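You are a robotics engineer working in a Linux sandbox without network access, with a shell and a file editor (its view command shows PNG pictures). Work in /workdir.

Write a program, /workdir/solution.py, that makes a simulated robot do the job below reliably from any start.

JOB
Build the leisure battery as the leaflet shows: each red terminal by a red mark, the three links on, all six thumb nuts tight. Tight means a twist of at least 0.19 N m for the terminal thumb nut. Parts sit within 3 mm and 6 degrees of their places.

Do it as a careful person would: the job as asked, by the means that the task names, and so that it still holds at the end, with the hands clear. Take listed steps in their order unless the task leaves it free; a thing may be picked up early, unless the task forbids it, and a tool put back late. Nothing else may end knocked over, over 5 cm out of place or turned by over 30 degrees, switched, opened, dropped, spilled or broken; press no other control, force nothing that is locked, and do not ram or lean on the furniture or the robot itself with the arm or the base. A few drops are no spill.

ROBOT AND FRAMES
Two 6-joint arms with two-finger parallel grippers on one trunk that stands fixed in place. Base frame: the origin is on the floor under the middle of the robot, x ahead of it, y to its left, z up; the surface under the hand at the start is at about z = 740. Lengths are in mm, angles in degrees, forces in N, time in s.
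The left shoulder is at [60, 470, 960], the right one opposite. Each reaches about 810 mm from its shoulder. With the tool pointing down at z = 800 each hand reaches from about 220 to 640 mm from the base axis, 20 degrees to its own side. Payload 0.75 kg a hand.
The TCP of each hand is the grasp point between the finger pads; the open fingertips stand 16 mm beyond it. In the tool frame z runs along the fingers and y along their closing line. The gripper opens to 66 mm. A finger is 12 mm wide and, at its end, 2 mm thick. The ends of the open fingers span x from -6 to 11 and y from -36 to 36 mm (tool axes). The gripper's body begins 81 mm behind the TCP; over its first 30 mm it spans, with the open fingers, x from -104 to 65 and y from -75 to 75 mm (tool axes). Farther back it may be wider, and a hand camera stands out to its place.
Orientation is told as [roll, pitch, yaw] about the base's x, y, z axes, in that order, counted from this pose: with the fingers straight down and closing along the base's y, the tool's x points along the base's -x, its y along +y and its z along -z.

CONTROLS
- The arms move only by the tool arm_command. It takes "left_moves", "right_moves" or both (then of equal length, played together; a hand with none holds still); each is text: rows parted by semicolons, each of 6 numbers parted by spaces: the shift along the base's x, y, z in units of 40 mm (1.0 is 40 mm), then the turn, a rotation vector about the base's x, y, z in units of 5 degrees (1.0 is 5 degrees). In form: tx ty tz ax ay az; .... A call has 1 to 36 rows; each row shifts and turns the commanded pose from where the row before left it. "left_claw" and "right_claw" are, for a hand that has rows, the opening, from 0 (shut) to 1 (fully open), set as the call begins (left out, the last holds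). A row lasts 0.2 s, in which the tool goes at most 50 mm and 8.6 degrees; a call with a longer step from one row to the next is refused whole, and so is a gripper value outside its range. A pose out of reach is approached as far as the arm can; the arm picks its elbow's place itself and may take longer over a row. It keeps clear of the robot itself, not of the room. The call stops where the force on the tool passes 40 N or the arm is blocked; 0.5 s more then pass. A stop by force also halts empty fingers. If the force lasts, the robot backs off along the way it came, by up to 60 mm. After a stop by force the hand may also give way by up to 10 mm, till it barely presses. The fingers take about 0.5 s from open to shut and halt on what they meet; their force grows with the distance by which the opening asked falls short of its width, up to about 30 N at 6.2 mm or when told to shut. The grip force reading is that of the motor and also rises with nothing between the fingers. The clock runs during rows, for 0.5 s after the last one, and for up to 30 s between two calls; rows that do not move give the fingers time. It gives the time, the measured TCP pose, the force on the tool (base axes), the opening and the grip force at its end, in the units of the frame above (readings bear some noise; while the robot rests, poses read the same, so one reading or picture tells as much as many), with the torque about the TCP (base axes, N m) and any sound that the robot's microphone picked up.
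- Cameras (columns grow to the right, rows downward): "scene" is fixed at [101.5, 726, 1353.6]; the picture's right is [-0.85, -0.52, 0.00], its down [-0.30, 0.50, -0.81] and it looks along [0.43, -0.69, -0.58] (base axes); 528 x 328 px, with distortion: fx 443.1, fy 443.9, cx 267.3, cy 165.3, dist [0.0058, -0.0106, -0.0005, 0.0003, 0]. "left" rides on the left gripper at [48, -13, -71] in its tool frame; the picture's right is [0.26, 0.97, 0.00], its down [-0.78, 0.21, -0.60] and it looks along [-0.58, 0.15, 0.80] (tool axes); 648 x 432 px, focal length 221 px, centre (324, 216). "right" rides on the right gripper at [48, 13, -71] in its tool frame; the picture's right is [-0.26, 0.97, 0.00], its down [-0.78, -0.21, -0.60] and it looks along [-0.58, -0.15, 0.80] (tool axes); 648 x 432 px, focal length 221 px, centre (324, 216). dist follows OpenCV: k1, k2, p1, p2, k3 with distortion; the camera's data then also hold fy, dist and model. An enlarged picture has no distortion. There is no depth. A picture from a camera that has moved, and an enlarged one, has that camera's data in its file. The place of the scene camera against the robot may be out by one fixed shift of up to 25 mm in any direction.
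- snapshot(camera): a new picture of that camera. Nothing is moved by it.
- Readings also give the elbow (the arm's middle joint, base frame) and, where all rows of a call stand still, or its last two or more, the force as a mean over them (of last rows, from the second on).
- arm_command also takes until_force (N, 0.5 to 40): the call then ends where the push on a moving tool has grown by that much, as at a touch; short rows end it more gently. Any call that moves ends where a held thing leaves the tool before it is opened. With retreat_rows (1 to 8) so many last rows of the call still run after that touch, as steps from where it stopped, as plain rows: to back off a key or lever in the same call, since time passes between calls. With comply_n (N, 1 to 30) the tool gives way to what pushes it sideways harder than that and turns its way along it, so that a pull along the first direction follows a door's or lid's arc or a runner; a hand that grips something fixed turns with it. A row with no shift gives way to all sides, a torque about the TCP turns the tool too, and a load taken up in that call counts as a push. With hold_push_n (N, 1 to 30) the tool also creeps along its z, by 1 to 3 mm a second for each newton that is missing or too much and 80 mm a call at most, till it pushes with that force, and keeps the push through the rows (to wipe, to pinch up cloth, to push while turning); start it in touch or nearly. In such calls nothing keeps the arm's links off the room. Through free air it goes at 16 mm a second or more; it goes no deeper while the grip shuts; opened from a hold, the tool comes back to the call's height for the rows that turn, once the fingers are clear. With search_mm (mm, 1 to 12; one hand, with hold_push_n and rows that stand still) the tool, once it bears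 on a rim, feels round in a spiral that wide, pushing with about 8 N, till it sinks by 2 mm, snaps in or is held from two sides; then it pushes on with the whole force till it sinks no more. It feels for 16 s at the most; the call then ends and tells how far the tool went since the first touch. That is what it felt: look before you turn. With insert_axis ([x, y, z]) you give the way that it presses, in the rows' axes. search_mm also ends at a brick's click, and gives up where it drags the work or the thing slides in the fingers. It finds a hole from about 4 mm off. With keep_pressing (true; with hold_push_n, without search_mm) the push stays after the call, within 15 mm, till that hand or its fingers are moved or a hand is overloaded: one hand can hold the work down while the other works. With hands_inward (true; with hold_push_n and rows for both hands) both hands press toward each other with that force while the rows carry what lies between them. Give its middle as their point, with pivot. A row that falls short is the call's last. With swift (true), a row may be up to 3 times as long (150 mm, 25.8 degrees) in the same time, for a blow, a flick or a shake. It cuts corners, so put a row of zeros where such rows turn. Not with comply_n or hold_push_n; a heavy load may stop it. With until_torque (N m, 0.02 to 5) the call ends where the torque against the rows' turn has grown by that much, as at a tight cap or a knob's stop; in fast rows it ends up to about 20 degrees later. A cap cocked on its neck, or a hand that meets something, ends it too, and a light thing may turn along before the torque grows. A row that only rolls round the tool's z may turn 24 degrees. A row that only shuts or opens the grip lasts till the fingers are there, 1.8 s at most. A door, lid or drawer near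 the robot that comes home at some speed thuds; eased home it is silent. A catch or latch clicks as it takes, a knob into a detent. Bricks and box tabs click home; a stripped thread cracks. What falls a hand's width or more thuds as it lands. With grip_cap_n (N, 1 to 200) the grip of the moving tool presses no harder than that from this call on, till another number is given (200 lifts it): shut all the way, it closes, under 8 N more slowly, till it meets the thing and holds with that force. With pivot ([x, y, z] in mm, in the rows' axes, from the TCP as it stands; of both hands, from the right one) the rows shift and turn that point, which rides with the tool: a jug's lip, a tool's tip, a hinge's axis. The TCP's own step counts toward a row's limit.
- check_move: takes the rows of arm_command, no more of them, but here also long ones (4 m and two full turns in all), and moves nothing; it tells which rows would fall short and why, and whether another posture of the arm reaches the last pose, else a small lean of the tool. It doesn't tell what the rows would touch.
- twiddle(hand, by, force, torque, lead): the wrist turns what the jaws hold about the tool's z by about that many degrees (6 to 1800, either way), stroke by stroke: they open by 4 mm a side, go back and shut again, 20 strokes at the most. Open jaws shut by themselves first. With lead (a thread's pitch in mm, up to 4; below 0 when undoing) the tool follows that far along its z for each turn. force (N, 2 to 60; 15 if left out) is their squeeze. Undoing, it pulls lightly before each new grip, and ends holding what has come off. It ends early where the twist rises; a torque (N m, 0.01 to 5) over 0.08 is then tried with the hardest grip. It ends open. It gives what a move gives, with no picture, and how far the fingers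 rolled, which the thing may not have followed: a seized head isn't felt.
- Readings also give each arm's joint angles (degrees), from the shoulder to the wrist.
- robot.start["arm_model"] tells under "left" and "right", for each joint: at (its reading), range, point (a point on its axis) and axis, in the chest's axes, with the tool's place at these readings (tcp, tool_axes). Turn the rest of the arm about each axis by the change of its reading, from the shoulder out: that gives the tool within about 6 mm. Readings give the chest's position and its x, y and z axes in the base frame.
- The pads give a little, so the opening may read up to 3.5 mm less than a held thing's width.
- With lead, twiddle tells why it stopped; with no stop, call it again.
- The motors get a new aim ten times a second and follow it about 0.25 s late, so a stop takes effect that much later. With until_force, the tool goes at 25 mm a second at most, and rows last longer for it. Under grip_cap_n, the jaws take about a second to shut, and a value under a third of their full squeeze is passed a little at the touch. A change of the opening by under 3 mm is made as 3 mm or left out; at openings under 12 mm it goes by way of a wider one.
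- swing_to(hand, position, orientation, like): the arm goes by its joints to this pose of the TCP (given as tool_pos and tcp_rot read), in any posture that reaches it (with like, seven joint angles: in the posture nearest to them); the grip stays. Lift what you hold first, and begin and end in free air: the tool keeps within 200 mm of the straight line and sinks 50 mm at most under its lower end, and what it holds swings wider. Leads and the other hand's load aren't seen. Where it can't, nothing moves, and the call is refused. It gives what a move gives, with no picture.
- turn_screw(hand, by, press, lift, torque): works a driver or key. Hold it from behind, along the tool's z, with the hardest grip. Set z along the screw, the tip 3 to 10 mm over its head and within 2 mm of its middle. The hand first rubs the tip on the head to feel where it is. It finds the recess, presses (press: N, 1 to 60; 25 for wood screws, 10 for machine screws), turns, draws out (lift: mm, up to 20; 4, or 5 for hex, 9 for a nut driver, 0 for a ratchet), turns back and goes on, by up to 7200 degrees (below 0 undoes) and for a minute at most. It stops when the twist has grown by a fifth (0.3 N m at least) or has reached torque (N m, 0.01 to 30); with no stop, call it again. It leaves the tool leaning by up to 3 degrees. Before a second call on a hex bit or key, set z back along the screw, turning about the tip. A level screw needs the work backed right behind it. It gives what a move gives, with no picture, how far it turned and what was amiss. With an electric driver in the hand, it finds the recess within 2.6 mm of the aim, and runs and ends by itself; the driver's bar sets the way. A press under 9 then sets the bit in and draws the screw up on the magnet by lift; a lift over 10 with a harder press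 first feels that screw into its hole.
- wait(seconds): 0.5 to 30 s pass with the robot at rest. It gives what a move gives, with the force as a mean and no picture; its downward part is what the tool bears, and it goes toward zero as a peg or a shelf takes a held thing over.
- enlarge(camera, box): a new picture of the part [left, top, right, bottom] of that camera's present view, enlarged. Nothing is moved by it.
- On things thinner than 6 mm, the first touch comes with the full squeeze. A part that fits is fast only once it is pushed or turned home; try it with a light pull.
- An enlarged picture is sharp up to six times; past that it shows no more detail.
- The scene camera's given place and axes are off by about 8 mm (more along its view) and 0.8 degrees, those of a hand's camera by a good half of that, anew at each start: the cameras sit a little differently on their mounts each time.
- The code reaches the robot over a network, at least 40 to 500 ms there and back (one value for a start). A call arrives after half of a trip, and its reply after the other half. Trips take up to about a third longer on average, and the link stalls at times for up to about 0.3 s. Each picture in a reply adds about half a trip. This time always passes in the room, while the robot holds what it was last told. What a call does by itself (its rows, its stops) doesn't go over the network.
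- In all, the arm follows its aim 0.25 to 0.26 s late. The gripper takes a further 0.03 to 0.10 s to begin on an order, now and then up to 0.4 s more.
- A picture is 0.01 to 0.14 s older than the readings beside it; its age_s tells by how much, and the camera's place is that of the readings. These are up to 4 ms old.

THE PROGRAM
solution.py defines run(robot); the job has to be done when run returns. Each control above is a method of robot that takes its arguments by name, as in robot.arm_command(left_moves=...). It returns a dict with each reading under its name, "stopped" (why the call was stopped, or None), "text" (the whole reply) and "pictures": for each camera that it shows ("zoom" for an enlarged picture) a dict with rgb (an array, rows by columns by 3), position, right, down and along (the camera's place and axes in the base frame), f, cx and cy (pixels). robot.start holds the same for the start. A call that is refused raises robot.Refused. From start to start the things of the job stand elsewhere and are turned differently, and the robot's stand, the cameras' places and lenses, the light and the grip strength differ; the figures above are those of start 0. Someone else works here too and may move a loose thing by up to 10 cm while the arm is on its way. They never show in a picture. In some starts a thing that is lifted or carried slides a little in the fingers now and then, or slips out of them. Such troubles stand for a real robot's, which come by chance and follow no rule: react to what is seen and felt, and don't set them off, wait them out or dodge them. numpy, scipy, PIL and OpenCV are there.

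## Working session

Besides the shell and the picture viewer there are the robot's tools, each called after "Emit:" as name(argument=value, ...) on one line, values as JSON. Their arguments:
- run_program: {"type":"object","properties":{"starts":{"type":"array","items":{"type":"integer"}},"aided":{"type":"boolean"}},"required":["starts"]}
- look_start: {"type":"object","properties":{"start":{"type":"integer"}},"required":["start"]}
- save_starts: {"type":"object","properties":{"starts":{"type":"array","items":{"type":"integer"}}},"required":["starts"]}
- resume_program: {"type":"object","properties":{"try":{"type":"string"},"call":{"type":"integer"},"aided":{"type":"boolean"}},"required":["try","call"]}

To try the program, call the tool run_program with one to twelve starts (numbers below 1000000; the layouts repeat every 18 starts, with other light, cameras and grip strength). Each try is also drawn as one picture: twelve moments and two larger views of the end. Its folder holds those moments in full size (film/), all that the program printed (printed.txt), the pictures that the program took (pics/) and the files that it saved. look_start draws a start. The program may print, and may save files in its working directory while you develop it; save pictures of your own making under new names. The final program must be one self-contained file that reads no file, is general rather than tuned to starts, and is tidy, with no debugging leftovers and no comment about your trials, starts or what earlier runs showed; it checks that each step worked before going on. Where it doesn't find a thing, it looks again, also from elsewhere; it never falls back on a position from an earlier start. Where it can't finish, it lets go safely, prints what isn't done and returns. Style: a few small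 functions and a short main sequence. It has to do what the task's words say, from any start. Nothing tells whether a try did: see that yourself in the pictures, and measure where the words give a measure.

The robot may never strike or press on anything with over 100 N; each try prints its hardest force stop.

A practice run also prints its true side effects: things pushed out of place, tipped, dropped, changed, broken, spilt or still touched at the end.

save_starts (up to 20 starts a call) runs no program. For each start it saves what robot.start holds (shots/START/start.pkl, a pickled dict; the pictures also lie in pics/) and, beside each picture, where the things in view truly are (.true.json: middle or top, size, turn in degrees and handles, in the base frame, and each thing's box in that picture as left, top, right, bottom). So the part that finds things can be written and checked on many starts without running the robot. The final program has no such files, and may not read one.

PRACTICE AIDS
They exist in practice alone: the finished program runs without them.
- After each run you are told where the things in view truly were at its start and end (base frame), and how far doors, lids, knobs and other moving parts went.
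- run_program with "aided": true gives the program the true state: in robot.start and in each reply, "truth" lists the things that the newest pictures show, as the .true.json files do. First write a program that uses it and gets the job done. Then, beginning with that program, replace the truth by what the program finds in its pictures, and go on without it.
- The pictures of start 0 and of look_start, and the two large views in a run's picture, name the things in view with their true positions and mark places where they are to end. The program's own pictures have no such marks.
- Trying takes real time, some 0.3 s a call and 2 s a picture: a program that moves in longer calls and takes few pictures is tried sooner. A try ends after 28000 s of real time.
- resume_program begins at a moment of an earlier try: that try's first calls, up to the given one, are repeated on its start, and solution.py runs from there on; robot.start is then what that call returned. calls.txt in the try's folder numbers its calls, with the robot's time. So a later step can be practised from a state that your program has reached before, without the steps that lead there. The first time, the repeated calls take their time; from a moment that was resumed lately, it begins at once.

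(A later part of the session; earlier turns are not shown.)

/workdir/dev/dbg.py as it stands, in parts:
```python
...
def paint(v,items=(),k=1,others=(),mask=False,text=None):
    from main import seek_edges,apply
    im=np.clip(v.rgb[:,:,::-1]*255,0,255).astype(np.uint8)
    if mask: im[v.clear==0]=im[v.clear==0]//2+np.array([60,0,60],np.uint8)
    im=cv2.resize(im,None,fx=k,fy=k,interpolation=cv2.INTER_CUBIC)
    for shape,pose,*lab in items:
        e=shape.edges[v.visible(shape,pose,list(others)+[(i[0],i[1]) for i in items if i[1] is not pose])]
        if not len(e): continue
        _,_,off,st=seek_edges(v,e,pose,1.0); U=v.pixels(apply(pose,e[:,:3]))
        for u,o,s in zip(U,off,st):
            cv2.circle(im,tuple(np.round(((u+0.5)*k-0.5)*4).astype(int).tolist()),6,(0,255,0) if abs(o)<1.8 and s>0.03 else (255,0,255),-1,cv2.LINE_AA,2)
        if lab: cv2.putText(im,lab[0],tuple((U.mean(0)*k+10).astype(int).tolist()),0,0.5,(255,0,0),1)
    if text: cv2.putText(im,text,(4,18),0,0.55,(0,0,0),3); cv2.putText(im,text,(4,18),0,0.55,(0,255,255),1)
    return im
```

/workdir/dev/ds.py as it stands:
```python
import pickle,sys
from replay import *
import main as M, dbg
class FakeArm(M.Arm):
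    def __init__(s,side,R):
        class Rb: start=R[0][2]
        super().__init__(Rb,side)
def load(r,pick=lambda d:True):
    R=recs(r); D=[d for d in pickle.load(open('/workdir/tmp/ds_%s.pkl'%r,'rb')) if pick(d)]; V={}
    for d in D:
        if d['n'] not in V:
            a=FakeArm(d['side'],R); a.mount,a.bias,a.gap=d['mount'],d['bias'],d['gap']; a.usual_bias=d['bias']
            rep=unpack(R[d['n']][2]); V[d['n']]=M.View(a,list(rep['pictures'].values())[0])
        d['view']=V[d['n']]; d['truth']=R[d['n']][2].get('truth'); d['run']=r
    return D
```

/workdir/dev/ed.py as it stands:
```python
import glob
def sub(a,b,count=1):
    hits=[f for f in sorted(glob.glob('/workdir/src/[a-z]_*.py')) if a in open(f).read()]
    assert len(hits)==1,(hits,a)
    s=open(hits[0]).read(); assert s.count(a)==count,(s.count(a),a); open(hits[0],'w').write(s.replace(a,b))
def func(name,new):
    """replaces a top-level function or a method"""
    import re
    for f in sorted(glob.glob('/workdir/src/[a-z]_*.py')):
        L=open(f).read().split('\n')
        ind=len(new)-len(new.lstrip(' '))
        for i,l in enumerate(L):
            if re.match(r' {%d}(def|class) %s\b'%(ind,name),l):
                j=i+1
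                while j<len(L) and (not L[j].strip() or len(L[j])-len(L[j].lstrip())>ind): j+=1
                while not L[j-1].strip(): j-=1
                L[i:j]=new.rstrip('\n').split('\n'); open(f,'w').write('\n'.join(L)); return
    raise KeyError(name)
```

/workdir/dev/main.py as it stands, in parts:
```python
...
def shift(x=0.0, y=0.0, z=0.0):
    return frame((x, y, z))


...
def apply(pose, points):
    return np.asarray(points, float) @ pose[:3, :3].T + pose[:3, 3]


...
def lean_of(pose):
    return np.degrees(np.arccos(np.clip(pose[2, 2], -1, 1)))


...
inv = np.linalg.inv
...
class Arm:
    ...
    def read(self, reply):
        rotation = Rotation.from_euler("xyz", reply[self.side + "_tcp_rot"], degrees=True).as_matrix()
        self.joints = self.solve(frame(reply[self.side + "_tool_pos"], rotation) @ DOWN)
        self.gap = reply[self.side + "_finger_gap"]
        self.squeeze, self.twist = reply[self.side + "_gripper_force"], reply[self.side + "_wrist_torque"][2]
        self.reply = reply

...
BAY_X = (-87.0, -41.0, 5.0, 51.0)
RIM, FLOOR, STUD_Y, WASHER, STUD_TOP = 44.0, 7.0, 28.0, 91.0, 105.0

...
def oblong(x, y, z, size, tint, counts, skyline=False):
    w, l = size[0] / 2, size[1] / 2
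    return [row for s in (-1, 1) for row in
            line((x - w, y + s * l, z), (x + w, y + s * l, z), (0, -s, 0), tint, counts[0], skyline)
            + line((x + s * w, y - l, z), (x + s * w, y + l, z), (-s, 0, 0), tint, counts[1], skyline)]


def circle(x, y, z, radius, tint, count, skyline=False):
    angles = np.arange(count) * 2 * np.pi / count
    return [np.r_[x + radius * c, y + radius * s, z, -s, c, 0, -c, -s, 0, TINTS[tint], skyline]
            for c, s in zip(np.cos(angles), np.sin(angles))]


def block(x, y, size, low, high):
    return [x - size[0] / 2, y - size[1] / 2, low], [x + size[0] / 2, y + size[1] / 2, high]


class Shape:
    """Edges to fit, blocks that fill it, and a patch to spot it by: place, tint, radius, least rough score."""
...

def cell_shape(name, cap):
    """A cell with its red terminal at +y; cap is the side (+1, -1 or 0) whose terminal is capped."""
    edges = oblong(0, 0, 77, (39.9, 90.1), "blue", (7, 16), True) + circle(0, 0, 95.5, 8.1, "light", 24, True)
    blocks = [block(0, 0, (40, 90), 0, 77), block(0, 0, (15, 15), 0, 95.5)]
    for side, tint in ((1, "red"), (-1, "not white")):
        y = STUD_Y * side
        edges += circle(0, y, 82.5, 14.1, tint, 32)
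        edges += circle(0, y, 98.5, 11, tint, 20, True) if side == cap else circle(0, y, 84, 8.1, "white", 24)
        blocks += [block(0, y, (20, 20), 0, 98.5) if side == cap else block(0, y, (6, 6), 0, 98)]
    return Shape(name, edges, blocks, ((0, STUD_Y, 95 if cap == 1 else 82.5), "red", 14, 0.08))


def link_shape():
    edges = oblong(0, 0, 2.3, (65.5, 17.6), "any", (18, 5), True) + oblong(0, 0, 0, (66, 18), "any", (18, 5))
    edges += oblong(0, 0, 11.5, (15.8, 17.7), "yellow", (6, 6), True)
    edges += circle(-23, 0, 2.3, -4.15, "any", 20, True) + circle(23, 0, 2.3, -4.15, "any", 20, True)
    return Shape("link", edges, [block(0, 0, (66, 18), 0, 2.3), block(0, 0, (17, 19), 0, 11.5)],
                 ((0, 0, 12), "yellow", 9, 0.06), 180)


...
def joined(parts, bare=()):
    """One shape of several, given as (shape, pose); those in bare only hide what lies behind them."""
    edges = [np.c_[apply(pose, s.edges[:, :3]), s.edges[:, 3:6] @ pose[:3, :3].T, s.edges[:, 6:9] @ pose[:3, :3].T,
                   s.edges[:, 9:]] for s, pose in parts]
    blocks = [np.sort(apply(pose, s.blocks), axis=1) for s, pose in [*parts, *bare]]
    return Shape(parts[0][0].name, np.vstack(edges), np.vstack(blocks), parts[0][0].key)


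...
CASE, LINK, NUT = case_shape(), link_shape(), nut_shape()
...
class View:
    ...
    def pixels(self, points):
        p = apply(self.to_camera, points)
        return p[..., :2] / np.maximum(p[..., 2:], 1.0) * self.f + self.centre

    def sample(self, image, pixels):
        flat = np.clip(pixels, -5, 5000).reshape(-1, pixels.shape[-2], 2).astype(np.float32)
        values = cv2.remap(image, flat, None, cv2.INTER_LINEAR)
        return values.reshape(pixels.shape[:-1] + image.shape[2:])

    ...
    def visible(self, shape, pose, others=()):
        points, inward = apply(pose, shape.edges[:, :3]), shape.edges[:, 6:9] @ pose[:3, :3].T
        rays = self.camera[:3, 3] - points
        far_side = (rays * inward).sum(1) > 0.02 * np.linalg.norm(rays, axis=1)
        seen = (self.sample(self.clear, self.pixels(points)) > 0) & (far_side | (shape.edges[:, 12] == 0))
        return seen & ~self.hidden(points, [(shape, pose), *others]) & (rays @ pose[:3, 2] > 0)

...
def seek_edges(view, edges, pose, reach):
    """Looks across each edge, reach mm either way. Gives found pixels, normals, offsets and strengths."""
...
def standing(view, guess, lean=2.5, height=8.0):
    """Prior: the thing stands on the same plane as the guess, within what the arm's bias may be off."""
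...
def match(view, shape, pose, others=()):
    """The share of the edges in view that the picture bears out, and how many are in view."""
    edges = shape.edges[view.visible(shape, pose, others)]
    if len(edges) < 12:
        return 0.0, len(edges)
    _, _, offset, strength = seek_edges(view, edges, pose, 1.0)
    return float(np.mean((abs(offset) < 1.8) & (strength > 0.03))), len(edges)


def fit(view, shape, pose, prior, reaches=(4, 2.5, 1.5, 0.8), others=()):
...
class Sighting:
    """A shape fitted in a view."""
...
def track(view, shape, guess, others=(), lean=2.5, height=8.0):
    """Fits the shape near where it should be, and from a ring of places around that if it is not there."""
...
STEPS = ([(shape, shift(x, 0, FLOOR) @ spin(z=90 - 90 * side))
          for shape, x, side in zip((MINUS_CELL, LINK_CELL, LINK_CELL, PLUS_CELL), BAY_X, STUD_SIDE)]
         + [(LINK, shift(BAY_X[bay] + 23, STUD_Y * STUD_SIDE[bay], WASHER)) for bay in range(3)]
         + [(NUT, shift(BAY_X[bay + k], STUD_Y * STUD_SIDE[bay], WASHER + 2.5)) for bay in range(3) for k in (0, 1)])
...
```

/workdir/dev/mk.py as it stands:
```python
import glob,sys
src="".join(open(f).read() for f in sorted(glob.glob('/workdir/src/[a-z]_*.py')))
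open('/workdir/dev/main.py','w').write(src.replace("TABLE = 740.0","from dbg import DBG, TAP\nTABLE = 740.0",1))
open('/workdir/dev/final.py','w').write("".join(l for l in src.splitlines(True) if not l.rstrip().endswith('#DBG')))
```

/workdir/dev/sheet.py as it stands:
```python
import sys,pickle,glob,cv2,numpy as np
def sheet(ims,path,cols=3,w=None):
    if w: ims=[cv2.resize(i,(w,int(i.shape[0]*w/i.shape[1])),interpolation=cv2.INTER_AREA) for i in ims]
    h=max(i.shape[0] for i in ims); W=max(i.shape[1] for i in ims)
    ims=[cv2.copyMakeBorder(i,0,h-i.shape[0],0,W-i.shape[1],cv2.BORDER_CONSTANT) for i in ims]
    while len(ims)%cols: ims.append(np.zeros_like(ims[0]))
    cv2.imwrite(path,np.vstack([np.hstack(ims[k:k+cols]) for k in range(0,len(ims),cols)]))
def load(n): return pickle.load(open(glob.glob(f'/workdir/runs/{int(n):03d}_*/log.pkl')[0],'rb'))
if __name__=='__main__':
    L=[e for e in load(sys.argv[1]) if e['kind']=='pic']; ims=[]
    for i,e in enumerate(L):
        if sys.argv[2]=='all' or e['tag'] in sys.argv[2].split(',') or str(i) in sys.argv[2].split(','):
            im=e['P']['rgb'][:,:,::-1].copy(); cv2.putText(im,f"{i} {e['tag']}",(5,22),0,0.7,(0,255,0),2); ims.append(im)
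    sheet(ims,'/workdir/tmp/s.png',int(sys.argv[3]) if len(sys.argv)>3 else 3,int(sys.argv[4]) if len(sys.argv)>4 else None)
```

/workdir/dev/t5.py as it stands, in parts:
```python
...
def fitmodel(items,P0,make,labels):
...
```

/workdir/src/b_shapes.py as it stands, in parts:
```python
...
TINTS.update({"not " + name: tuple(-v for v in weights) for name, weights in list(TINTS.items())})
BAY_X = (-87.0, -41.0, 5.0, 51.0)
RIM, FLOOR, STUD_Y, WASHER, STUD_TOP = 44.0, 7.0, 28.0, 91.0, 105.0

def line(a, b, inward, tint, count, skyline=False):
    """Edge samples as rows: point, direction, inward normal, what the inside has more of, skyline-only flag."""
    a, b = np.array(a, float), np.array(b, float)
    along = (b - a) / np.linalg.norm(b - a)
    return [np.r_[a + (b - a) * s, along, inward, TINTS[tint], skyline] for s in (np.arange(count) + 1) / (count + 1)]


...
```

View /workdir/tmp/s.png

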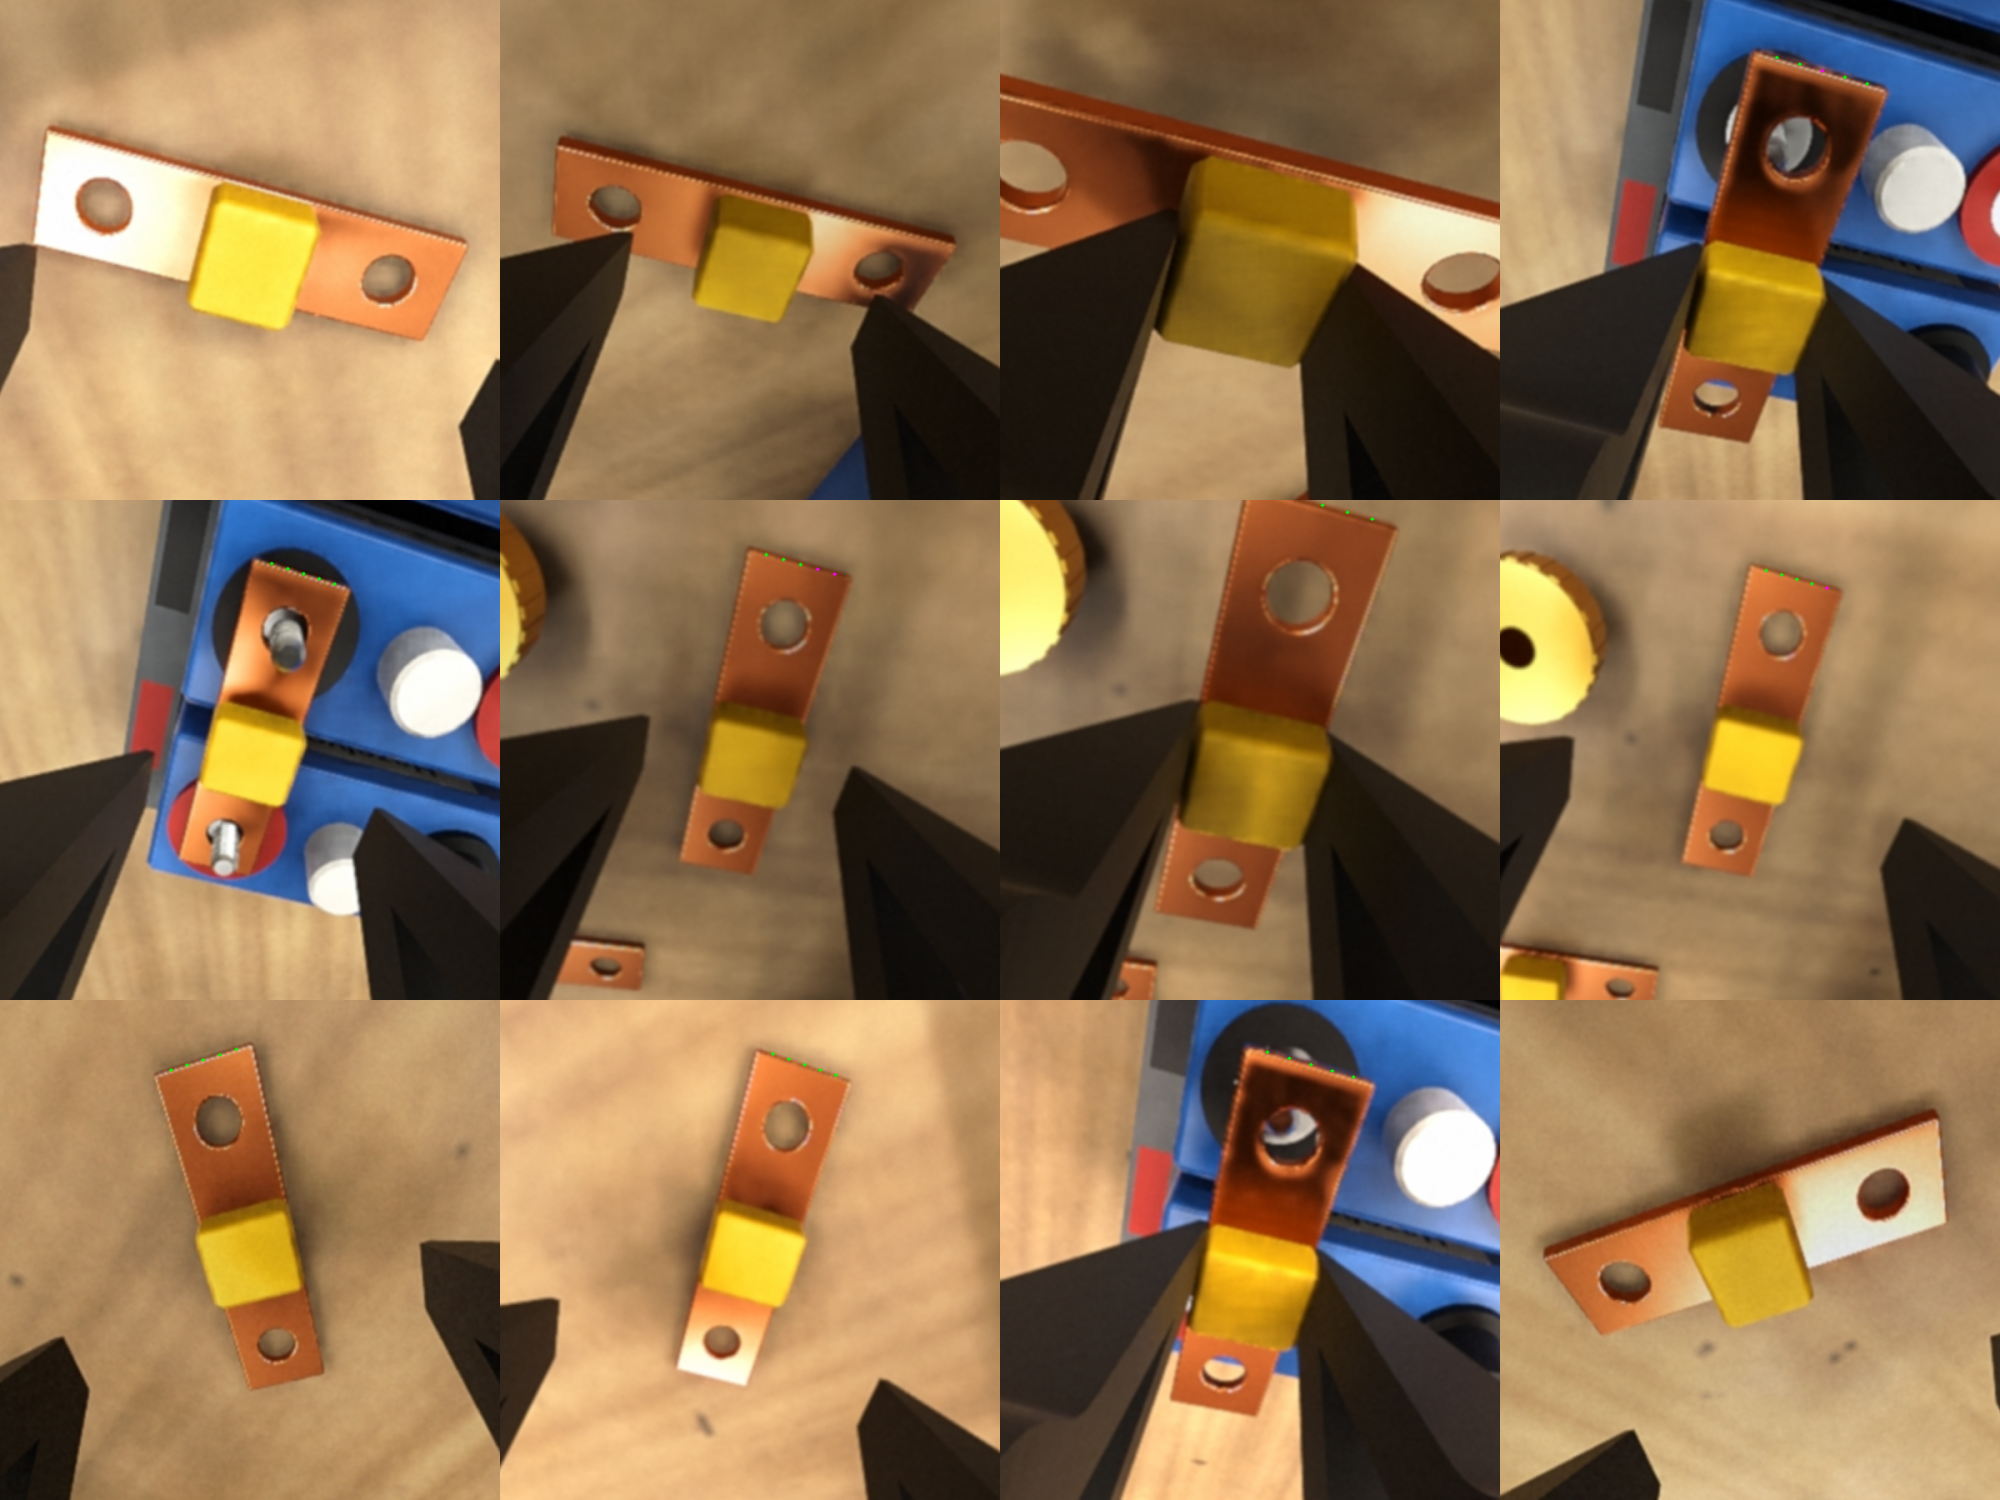

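```bash
cd /workdir/dev; python3 - <<'E'
from ed import *
sub("RIM, FLOOR, STUD_Y, WASHER, STUD_TOP = 44.0, 7.0, 28.0, 91.0, 105.0","RIM, FLOOR, STUD_Y, WASHER = 45.0, 7.0, 28.0, 91.0")
func("cell_shape",'''def cell_shape(name, cap):
    """A cell with its red terminal at +y; cap is the side (+1, -1 or 0) whose terminal is capped."""
    edges = oblong(0, 0, 78.5, (39.5, 89.2), "blue", (7, 16), True) + circle(0, 0, 95.2, 8.05, "light", 24, True)
    blocks = [block(0, 0, (39.5, 89.2), 0, 78.5), block(0, 0, (15, 15), 0, 95.2)]
    for side, tint in ((1, "red"), (-1, "not white")):
        y = STUD_Y * side
        edges += circle(0, y, 83.2, 14.1, tint, 32)
        edges += circle(0, y, 100.4, 10.4, tint, 20, True) if side == cap else circle(0, y, 84.1, 8.1, "white", 24)
        blocks += [block(0, y, (20, 20), 0, 100.4) if side == cap else block(0, y, (6, 6), 0, 98)]
    return Shape(name, edges, blocks, ((0, STUD_Y, 95 if cap == 1 else 83), "red", 14, 0.08))
''')
sub("_, _, offset, strength = seek_edges(view, edges, pose, 1.0)","_, _, offset, strength = seek_edges(view, edges, pose, 1.8)")
E
sed -i 's/seek_edges(v,e,pose,1.0)/seek_edges(v,e,pose,1.8)/' dbg.py; python3 mk.py
cat > t6.py <<'E'
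from ds import *
from main import oblong,circle,block,Shape,apply,frame,turn
np.set_printoptions(precision=2,suppress=True,linewidth=200)
items=[d for r in ('27_0','27_1','27_3','27_15') for d in load(r,lambda d:d['shape'].name=='link')]
B=M.LINK.blocks
holes=lambda sky:circle(-23,0,2.3,-4.2,"any",20,sky)+circle(23,0,2.3,-4.2,"any",20,sky)
Y=oblong(0,0,11.3,(15.7,17.8),"yellow",(6,6),True)
B2=[block(0,0,(65.5,17.4),0,2.3),block(0,0,(15.7,17.8),0,11.3)]
V={'A':M.LINK,
 'B':Shape('link',oblong(0,0,2.3,(65.5,17.4),"any",(18,5))+Y+holes(True),B2),
 'C':Shape('link',oblong(0,0,2.3,(65.5,17.4),"any",(18,5))+Y+holes(False),B2),
 'D':Shape('link',oblong(0,0,2.3,(65.5,17.4),"any",(18,5))+oblong(0,0,11.3,(15.7,17.8),"yellow",(10,10),True)+holes(True),B2),
 'E':Shape('link',oblong(0,0,2.3,(65.5,17.4),"any",(18,5),True)+oblong(0,0,1.2,(66,17.8),"any",(18,5))+Y+holes(True),B2),
 }
for k,S in V.items():
    out=[]
    for d in items:
        v=d['view']; s=M.track(v,S,d['guess'],d['others'],d['lean'],d['height'])
        out.append((s.share,s.count,M.lean_of(s.pose),d['caller']=='locate',*(s.pose-d['guess'])[:3,3]))
    o=np.array(out); L=o[:,3]>0
    print(k,'share',np.percentile(o[:,0],[0,10,50]),'count',np.percentile(o[:,1],[0,50]),'lean loc',np.percentile(o[L,2],[50,90,100]),'held',np.percentile(o[~L,2],[50,90,100]),'jump held',np.percentile(np.linalg.norm(o[~L,4:],axis=1),[50,90,100]),'dz',np.percentile(o[L,6],[0,50,100]))
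E
python3 t6.py
```

```text
A share [0.61 0.7  0.84] count [43.  61.5] lean loc [0.7  1.04 1.72] held [0.74 2.03 3.69] jump held [0.8  3.27 5.03] dz [-3.94 -0.36  0.78]
B share [0.6  0.76 0.94] count [43. 62.] lean loc [0.47 0.82 1.58] held [1.11 2.35 4.1 ] jump held [1.7  3.24 4.61] dz [-2.61  0.14  1.23]
C share [0.51 0.7  0.92] count [47.  78.5] lean loc [0.45 0.65 1.58] held [1.29 2.38 6.25] jump held [1.54 4.22 5.45] dz [-2.65  0.03  1.08]
D share [0.68 0.74 0.95] count [45. 70.] lean loc [0.43 0.83 1.81] held [1.05 2.24 5.  ] jump held [1.6  3.23 8.52] dz [-2.66  0.11  1.29]
E share [0.51 0.72 0.91] count [49. 72.] lean loc [0.67 1.24 1.74] held [1.23 3.01 8.02] jump held [1.25 3.   5.71] dz [-3.53 -0.15  0.63]
```

```bash
cd /workdir/dev; python3 - <<'E'
from ed import *
func("link_shape",'''def link_shape():
    edges = oblong(0, 0, 2.3, (65.5, 17.4), "any", (18, 5)) + oblong(0, 0, 11.3, (15.7, 17.8), "yellow", (7, 7), True)
    edges += circle(-23, 0, 2.3, -4.2, "any", 20, True) + circle(23, 0, 2.3, -4.2, "any", 20, True)
    return Shape("link", edges, [block(0, 0, (66, 18), 0, 2.3), block(0, 0, (15.7, 17.8), 0, 11.3)],
                 ((0, 0, 12), "yellow", 9, 0.06), 180)
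''')
func("track",'''def track(view, shape, guess, others=(), lean=2.5, height=8.0):
    """Fits the shape where it should be; if it is not quite there, from a ring of places around that."""
    prior, wide, found = standing(view, guess, lean, height), min(np.ptp(shape.edges[:, 0]) / 8, 8.0), []
    for x, y, reach in [(0, 0, 2.5), *product((0, wide, -wide), (0, wide, -wide), [wide])]:
        pose = fit(view, shape, shift(x, y) @ guess, prior, (reach, 0.6 * reach, 2, 1.2, 0.7), others)
        found.append(Sighting(view, shape, pose, others))
        if found[-1].share > 0.88:
            break
    return max(found, key=lambda s: (s.share - 0.5) * s.count)
''')
E
python3 mk.py
cat >> ds.py <<'E'
def renew(s):
    for t in (M.LINK,M.NUT,*M.CELLS):
        if t.name==s.name: return t
    n=len(M.CASE.edges); parts=[(M.CASE,np.eye(4))]; nb=2
    while n<len(s.edges):
        k=int(np.argmin(abs(np.array(M.BAY_X)-s.edges[n:n+46,0].mean()))); parts.append(M.STEPS[k]); n+=len(M.STEPS[k][0].edges); nb+=4
    j=M.joined(parts); j.blocks=np.vstack([j.blocks,s.blocks[nb:]]); return j
E
cat > t7.py <<'E'
from ds import *
import time,cv2
from sheet import sheet
np.set_printoptions(precision=2,suppress=True,linewidth=200)
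out={}; bad=[]
for r in ('27_0','27_1','27_3','27_15','27_12'):
    last=None
    for d in load(r):
        S=renew(d['shape']); v=d['view']; t=time.time(); O=[(renew(s),p) for s,p in d['others']]; g=d['guess']
        if last and last[0]==d['n'] and d['caller']=='compare': O=[(last[1].shape,last[1].pose)]
        s=M.track(v,S,g,O,d['lean'],d['height'])
        rel=M.inv(last[1].pose)@s.pose if last and last[0]==d['n'] else None
        last=(d['n'],s)
        out.setdefault((S.kind if len(S.edges)<300 else 'battery',d['caller']),[]).append((s.share,s.count,d['share'],time.time()-t,np.linalg.norm(M.apply(s.pose,S.middle)-M.apply(d['pose'],S.middle))))
        if s.share<0.76: bad.append(dbg.paint(v,[(S,s.pose)],others=O,text='%s %d %s %.2f %d'%(r,d['n'],S.name,s.share,s.count)))
        if rel is not None and S.kind=='cell' and rel[2,3]<10: print(r,d['n'],'seated',rel[:3,3],np.degrees(rel[:2,2]))
for k,o in out.items():
    o=np.array(o); print(k,len(o),'share',np.percentile(o[:,0],[0,10,50]),'was',np.percentile(o[:,2],[0,10,50]),'count',np.percentile(o[:,1],[0,50]),'t',o[:,3].mean().round(2),'moved',np.percentile(o[:,4],[50,90,100]))
print(len(bad)); sheet(bad[:12],'/workdir/tmp/s.png',3,600)
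E
python3 t7.py
```

```text
27_0 80 seated [-86.58  -0.38   6.68] [ 0.15 -0.22]
27_0 83 seated [-86.62  -0.42   6.94] [ 0.29 -0.2 ]
27_0 111 seated [-42.06  -0.61   7.67] [1.43 0.25]
27_0 114 seated [-42.44  -0.79   7.15] [0.48 0.37]
27_0 158 seated [ 3.5  -0.56  7.45] [1.58 0.33]
27_0 161 seated [ 4.61 -0.72  7.05] [0.57 0.44]
27_0 187 seated [48.73 -1.74  8.06] [2.49 1.14]
27_0 190 seated [47.05 -2.89  7.46] [1.49 2.33]
27_0 327 seated [48.77 -0.03  7.29] [0.47 0.52]
27_1 170 seated [-86.71   0.25   7.09] [-0.4  -0.58]
27_1 173 seated [-86.39  -0.34   6.73] [-0.63 -0.24]
27_1 199 seated [-40.87  -1.37   6.83] [-0.41  0.84]
27_1 202 seated [-40.88  -1.18   6.74] [-0.44  0.71]
27_1 229 seated [ 4.6  -0.49  6.59] [-0.11  0.14]
27_1 232 seated [ 5.37 -0.37  6.52] [-0.36  0.09]
27_1 261 seated [49.79 -1.35  7.05] [1.49 0.84]
27_1 264 seated [50.26 -2.8   6.94] [0.42 1.78]
27_3 56 seated [-86.81   0.73   6.37] [-0.05  0.18]
27_3 59 seated [-86.72   0.99   6.62] [ 0.18 -0.23]
27_3 85 seated [-40.94   0.63   7.7 ] [-0.19 -0.21]
27_3 88 seated [-41.67   0.67   7.52] [ 0.34 -0.28]
27_3 114 seated [3.65 1.55 6.95] [ 0.78 -1.  ]
27_3 117 seated [4.01 1.7  7.25] [ 0.74 -1.1 ]
27_3 142 seated [51.42  0.45  7.84] [-0.23 -0.38]
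27_3 145 seated [50.62  1.    7.72] [ 0.1  -0.69]
27_15 145 seated [-86.34   0.41   7.1 ] [-0.93 -0.73]
27_15 148 seated [-86.3   -0.15   6.85] [-0.87 -0.36]
27_15 172 seated [-41.21  -1.29   6.68] [-0.03  0.78]
27_15 175 seated [-41.21  -1.14   6.66] [-0.11  0.67]
27_15 201 seated [ 3.66 -0.54  6.57] [0.56 0.21]
27_15 204 seated [ 4.4  -0.25  6.63] [0.24 0.07]
27_15 229 seated [48.84 -1.76  6.92] [1.15 1.14]
27_15 232 seated [49.36 -1.96  6.61] [0.74 1.26]
('cell', 'locate') 60 share [0.76 0.87 0.96] was [0.78 0.83 0.92] count [117.  141.5] t 0.05 moved [0.12 0.29 0.76]
('case', 'locate') 13 share [0.04 0.9  0.95] was [0.02 0.9  0.94] count [ 83. 154.] t 0.03 moved [1.   1.   8.33]
('case', 'compare') 16 share [0.91 0.94 0.99] was [0.93 0.96 0.99] count [ 58.  116.5] t 0.01 moved [1.   1.01 1.01]
('cell', 'compare') 69 share [0.77 0.92 0.97] was [0.74 0.81 0.88] count [ 83. 107.] t 0.02 moved [0.16 0.72 1.08]
('battery', 'compare') 71 share [0.78 0.83 0.89] was [0.57 0.66 0.74] count [115. 215.] t 0.11 moved [0.76 1.16 1.47]
('link', 'locate') 25 share [0.89 0.92 0.98] was [0.71 0.77 0.88] count [54. 67.] t 0.02 moved [0.72 1.52 3.86]
('link', 'put') 5 share [0.91 0.92 0.95] was [0.53 0.66 0.93] count [48. 55.] t 0.01 moved [ 1.38  8.03 12.37]
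('link', 'compare') 18 share [0.64 0.7  0.84] was [0.55 0.64 0.83] count [49. 57.] t 0.07 moved [1.48 1.81 9.87]
('cell', 'put') 5 share [0.93 0.94 0.96] was [0.8  0.81 0.83] count [82. 90.] t 0.01 moved [0.24 0.67 0.93]
5
```

View /workdir/tmp/s.png

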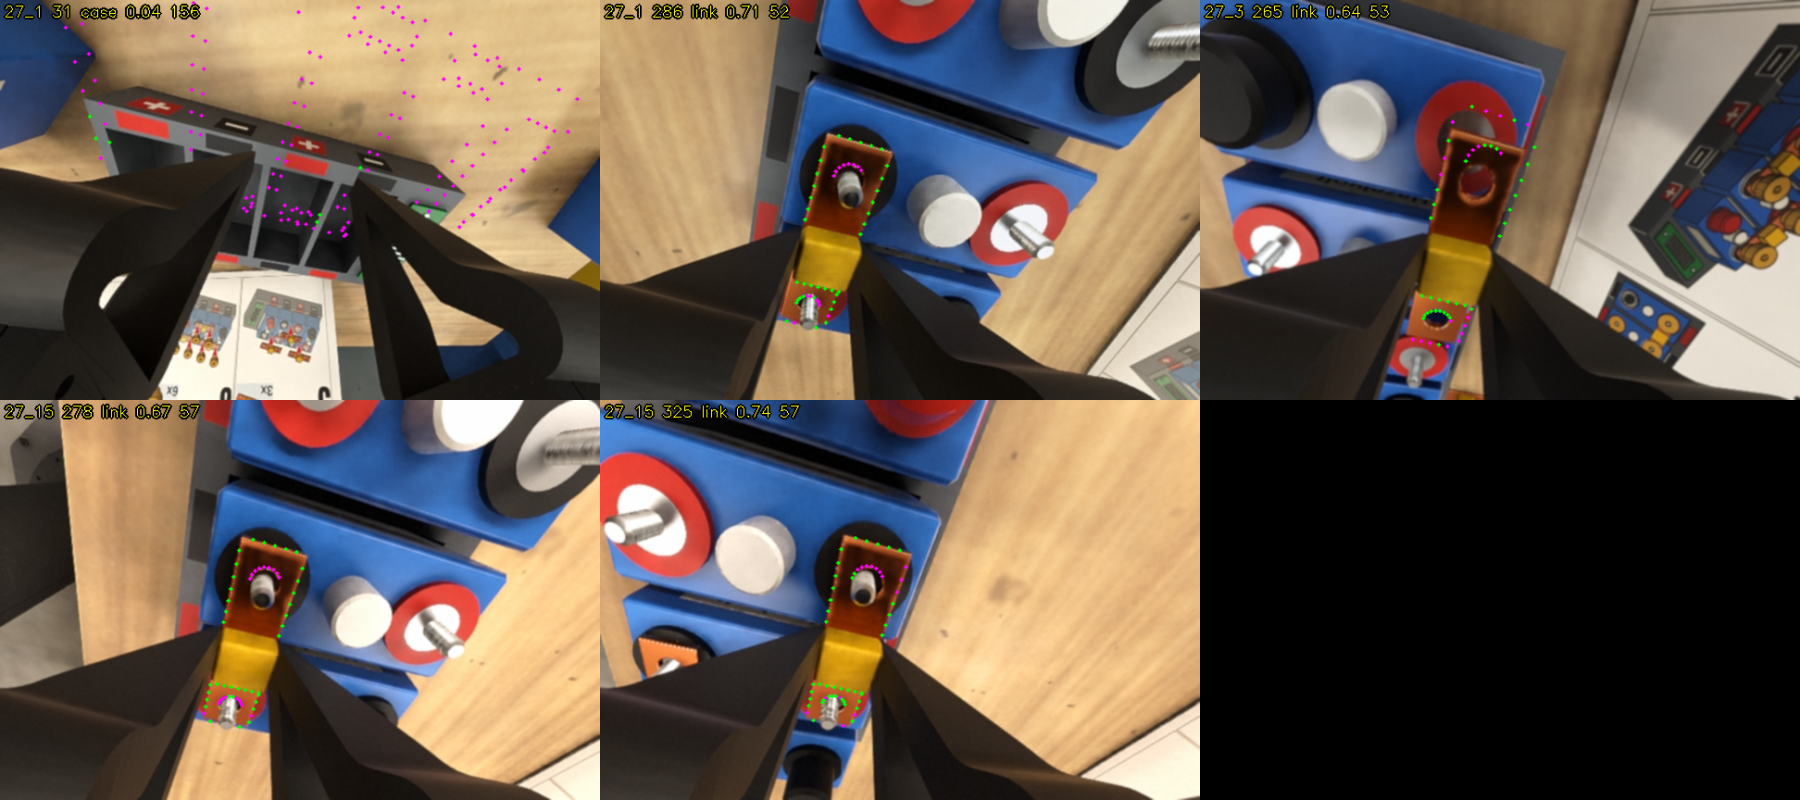

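```bash
cd /workdir/dev; python3 - <<'E'
from ed import *
func("link_shape",'''def link_shape():
    edges = oblong(0, 0, 2.3, (65.5, 17.4), "any", (18, 5)) + oblong(0, 0, 11.3, (15.7, 17.8), "yellow", (7, 7), True)
    edges += oblong(0, 0, 2.8, (16, 17.8), "yellow", (0, 7))
    edges += circle(-23, 0, 2.3, -4.2, "any", 14, True) + circle(23, 0, 2.3, -4.2, "any", 14, True)
    return Shape("link", edges, [block(0, 0, (66, 18), 0, 2.3), block(0, 0, (15.7, 17.8), 0, 11.3)],
                 ((0, 0, 12), "yellow", 9, 0.06), 180)
''')
E
python3 mk.py
cat > t8.py <<'E'
from ds import *
from main import oblong,circle,block,Shape,apply,frame,turn
import cv2
from sheet import sheet
np.set_printoptions(precision=2,suppress=True,linewidth=200)
items=[d for r in ('27_0','27_1','27_3','27_15') for d in load(r,lambda d:d['shape'].name in('plus cell','minus cell'))]
ims=[]
for d in items:
    S=renew(d['shape']); v=d['view']; O=[(renew(s),p) for s,p in d['others']]
    d['pose']=M.track(v,S,d['pose'],O,d['lean'],d['height']).pose; d['others']=O; d['shape']=S
for d in [d for d in items if d['shape'].name=='plus cell'][::4][:8]+[d for d in items if d['shape'].name=='minus cell'][::8][:4]:
    S=d['shape']; side=1 if S.name[0]=='p' else -1
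    im=dbg.paint(d['view'],[(S,d['pose'])],k=3,others=d['others']); c=(d['view'].pixels(apply(d['pose'],(0,28*side,92)))*3).astype(int); x,y=np.clip(c-250,0,(1944-500,1296-500))
    ims.append(im[y:y+500,x:x+500])
sheet(ims,'/workdir/tmp/s.png',4,450)
E
python3 t8.py; python3 t7.py | tail -10
```

```text
('cell', 'locate') 60 share [0.76 0.87 0.96] was [0.78 0.83 0.92] count [117.  141.5] t 0.04 moved [0.12 0.29 0.76]
('case', 'locate') 13 share [0.04 0.9  0.95] was [0.02 0.9  0.94] count [ 83. 154.] t 0.03 moved [1.   1.   8.33]
('case', 'compare') 16 share [0.91 0.94 0.99] was [0.93 0.96 0.99] count [ 58.  116.5] t 0.01 moved [1.   1.01 1.01]
('cell', 'compare') 69 share [0.77 0.92 0.97] was [0.74 0.81 0.88] count [ 83. 107.] t 0.01 moved [0.16 0.72 1.08]
('battery', 'compare') 71 share [0.78 0.83 0.89] was [0.57 0.66 0.74] count [115. 215.] t 0.1 moved [0.76 1.16 1.47]
('link', 'locate') 25 share [0.86 0.89 0.94] was [0.71 0.77 0.88] count [58. 68.] t 0.02 moved [0.37 1.36 3.83]
('link', 'put') 5 share [0.85 0.86 0.96] was [0.53 0.66 0.93] count [44. 55.] t 0.04 moved [ 0.81  8.22 12.7 ]
('link', 'compare') 18 share [0.56 0.78 0.86] was [0.55 0.64 0.83] count [53. 58.] t 0.05 moved [1.68 2.11 9.96]
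('cell', 'put') 5 share [0.93 0.94 0.96] was [0.8  0.81 0.83] count [82. 90.] t 0.01 moved [0.24 0.67 0.93]
3
```

```bash
cd /workdir/dev; python3 t8.py
```

```text
(no output)
```

View /workdir/tmp/s.png

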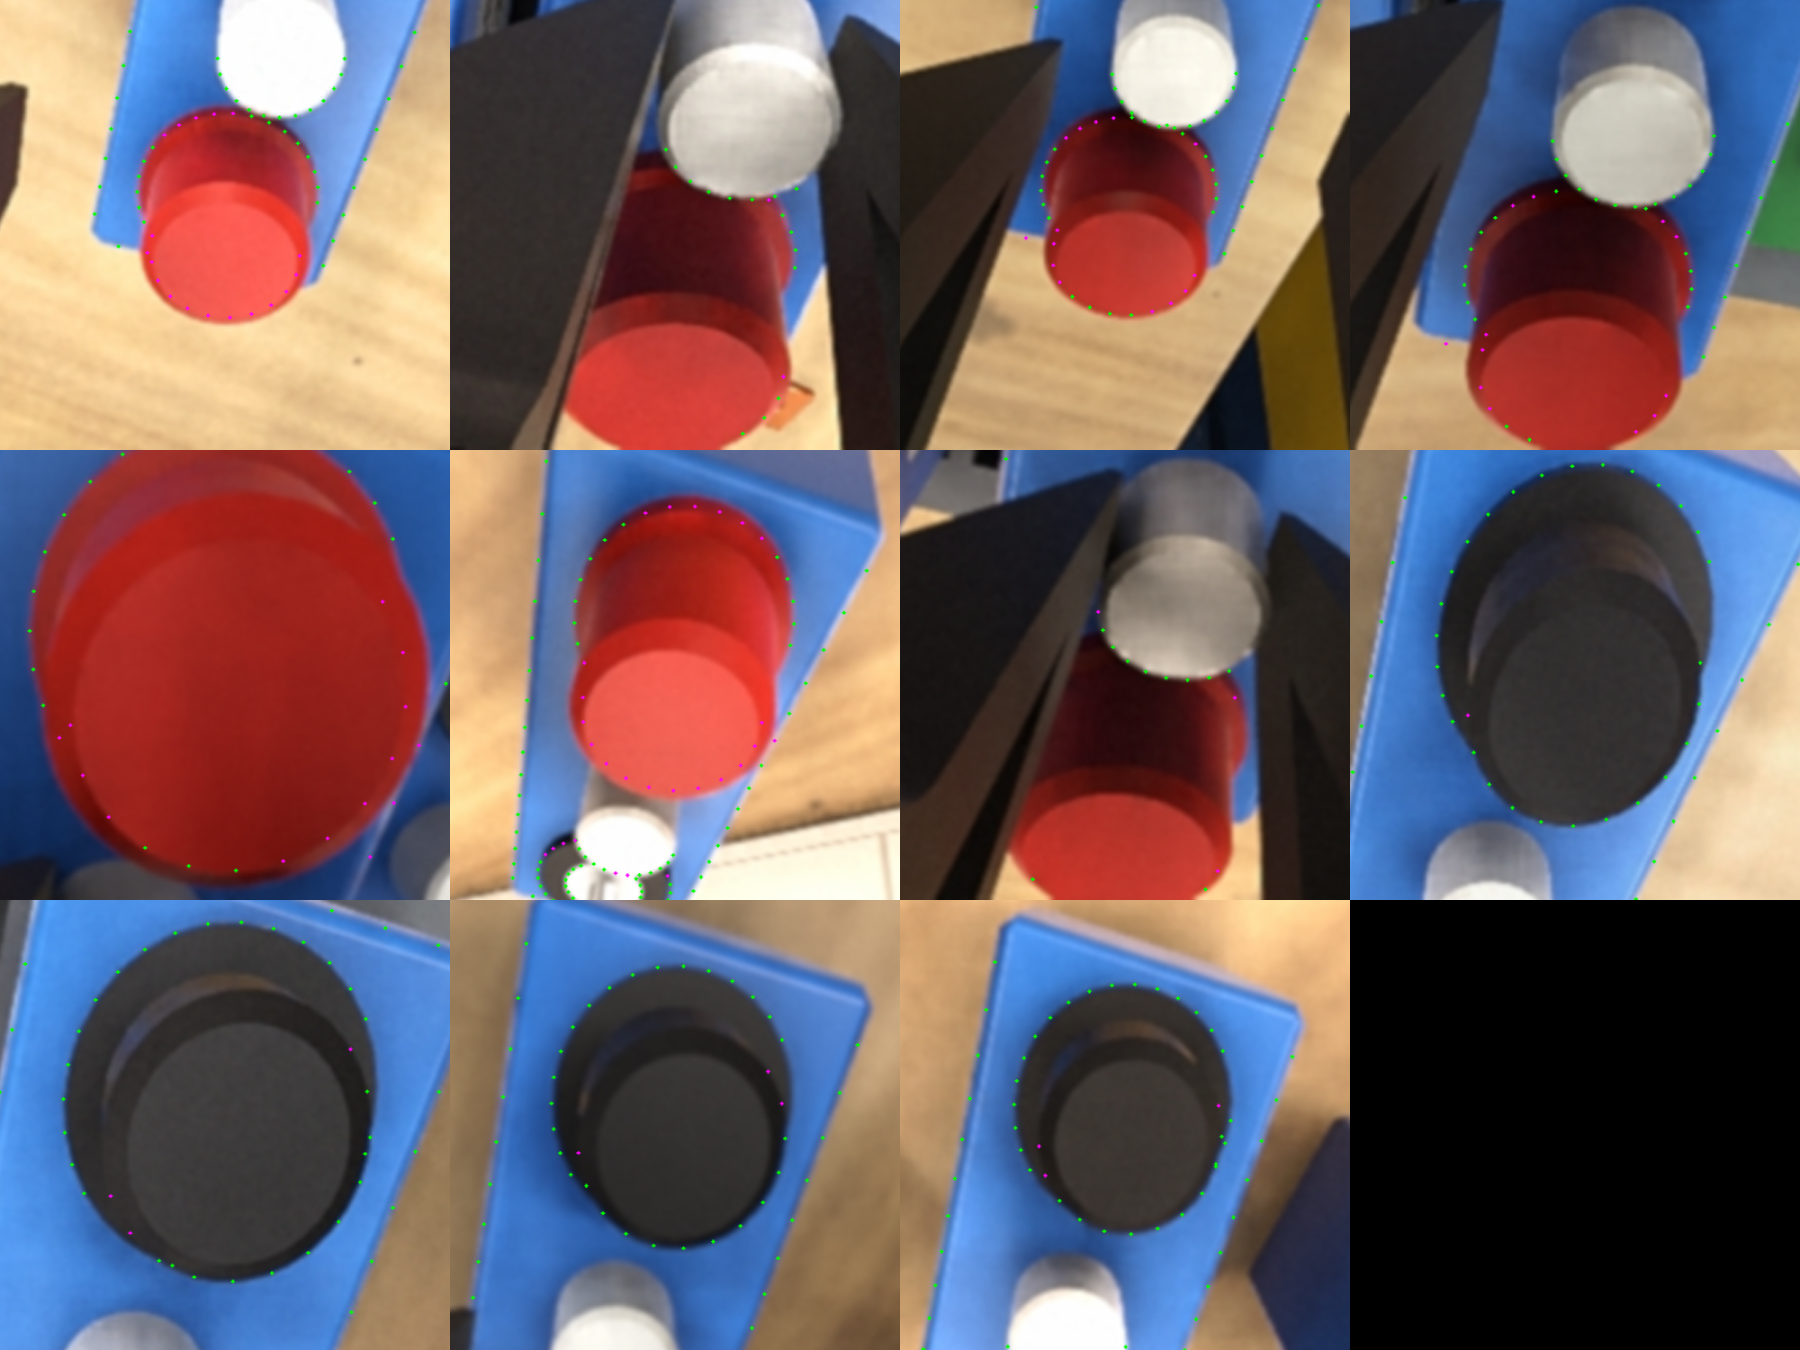

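```bash
cd /workdir/dev; python3 - <<'E'
from ed import *
sub('''def line(a, b, inward, tint, count, skyline=False):
    """Edge samples as rows: point, direction, inward normal, what the inside has more of, skyline-only flag."""''','''def line(a, b, inward, tint, count, shows=0):
    """Edge samples as rows: point, direction, inward normal, what the inside has more of, and from which side
    it shows (FAR, NEAR or 0 for both)."""''')
s=open('../src/b_shapes.py').read().replace('skyline=False','shows=0').replace('skyline','shows').replace(', True)',', FAR)').replace('BAY_X = (','FAR, NEAR = 1, -1\nBAY_X = (')
open('../src/b_shapes.py','w').write(s)
sub("seen = (self.sample(self.clear, self.pixels(points)) > 0) & (far_side | (shape.edges[:, 12] == 0))","seen = (self.sample(self.clear, self.pixels(points)) > 0) & (shape.edges[:, 12] != np.where(far_side, NEAR, FAR))")
E
python3 mk.py
cat > t9.py <<'E'
from t5 import *
items=[d for r in ('27_0','27_1','27_3','27_15','27_11') for d in load(r,lambda d:d['shape'].kind=='cell')]
for d in items:
    S=renew(d['shape']); v=d['view']; O=[(renew(s),p) for s,p in d['others']]
    d['pose']=M.track(v,S,d['pose'],O,d['lean'],d['height']).pose; d['others']=O; d['shape']=S
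for name,cap in (('link cell',0),('minus cell',-1),('plus cell',1)):
    def make(P):
        e=oblong(0,0,P['bz'],(P['bw'],P['bl']),"blue",(7,16),1)+circle(0,0,P['pz'],P['pr'],"light",24,1)
        for side,tint in ((1,"red"),(-1,"not white")):
            y=28*side; e+=circle(0,y,83,P['dr'],tint,32,1)+circle(0,y,P['dz'],P['dr'],tint,32,-1)
            e+=circle(0,y,P['cz'],P['cr'],tint,20,1) if side==cap else circle(0,y,P['wz'],P['wr'],"white",24)
        return np.array(e)
    l=['body']*46+['post']*24
    for side in (1,-1): l+=['far%d'%side]*32+['near%d'%side]*32+(['cap']*20 if side==cap else ['washer']*24)
    print(name); fitmodel([d for d in items if d['shape'].name==name],dict(bz=78.5,bw=39.5,bl=89.2,pz=95.2,pr=8.05,dr=14,dz=80.5,wz=84,wr=8.1,cz=100.4,cr=11.4 if cap==1 else 10.4),make,np.array(l))
E
python3 t9.py
```

```text
link cell
{'bz': 77.77, 'bw': 39.52, 'bl': 89.83, 'pz': 94.66, 'pr': 8.07, 'dr': 14.05, 'dz': 80.5, 'wz': 83.59, 'wr': 8.13, 'cz': 100.4, 'cr': 10.4}
body 1903 weak 0.03 pct [-0.39 -0.08 -0.    0.07  0.31]
far-1 1138 weak 0.01 pct [-0.16 -0.1  -0.06 -0.02  0.04]
far1 1173 weak 0.00 pct [-0.07  0.03  0.07  0.11  0.15]
near-1 522 weak 0.00 pct [-0.15 -0.07 -0.    0.09  0.22]
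near1 570 weak 0.00 pct [-0.64 -0.13 -0.01  0.05  0.17]
post 725 weak 0.00 pct [-0.45 -0.05  0.    0.05  0.14]
washer 2788 weak 0.00 pct [-0.09 -0.04 -0.01  0.03  0.13]
minus cell
{'bz': 77.81, 'bw': 39.65, 'bl': 89.57, 'pz': 94.7, 'pr': 8.1, 'dr': 14.09, 'dz': 81.27, 'wz': 83.57, 'wr': 8.15, 'cz': 99.43, 'cr': 10.52}
body 879 weak 0.03 pct [-0.18 -0.06 -0.    0.06  0.2 ]
cap 356 weak 0.03 pct [-0.11 -0.05 -0.    0.04  0.82]
far-1 168 weak 0.00 pct [-0.27 -0.16 -0.11 -0.06 -0.01]
far1 526 weak 0.00 pct [-0.13 -0.    0.04  0.08  0.13]
near-1 243 weak 0.00 pct [-0.18 -0.08 -0.02  0.02  0.3 ]
near1 281 weak 0.00 pct [-0.56 -0.05  0.02  0.06  0.18]
post 361 weak 0.00 pct [-0.16 -0.04  0.    0.04  0.11]
washer 662 weak 0.00 pct [-0.09 -0.04 -0.01  0.04  0.16]
plus cell
{'bz': 77.9, 'bw': 39.58, 'bl': 89.7, 'pz': 94.92, 'pr': 8.06, 'dr': 14.02, 'dz': 80.17, 'wz': 83.71, 'wr': 8.14, 'cz': 99.51, 'cr': 12.06}
body 747 weak 0.02 pct [-0.2  -0.07 -0.    0.06  0.29]
cap 240 weak 0.00 pct [-0.2  -0.06  0.01  0.07  0.17]
far-1 548 weak 0.00 pct [-0.12 -0.05 -0.01  0.03  0.09]
far1 117 weak 0.01 pct [-0.02  0.08  0.13  0.23  0.67]
near-1 247 weak 0.00 pct [-0.14 -0.08 -0.04 -0.    0.08]
near1 183 weak 0.01 pct [-0.43 -0.06  0.03  0.11  0.21]
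post 300 weak 0.00 pct [-0.21 -0.04  0.01  0.04  0.11]
washer 608 weak 0.00 pct [-0.09 -0.04 -0.01  0.03  0.15]
```

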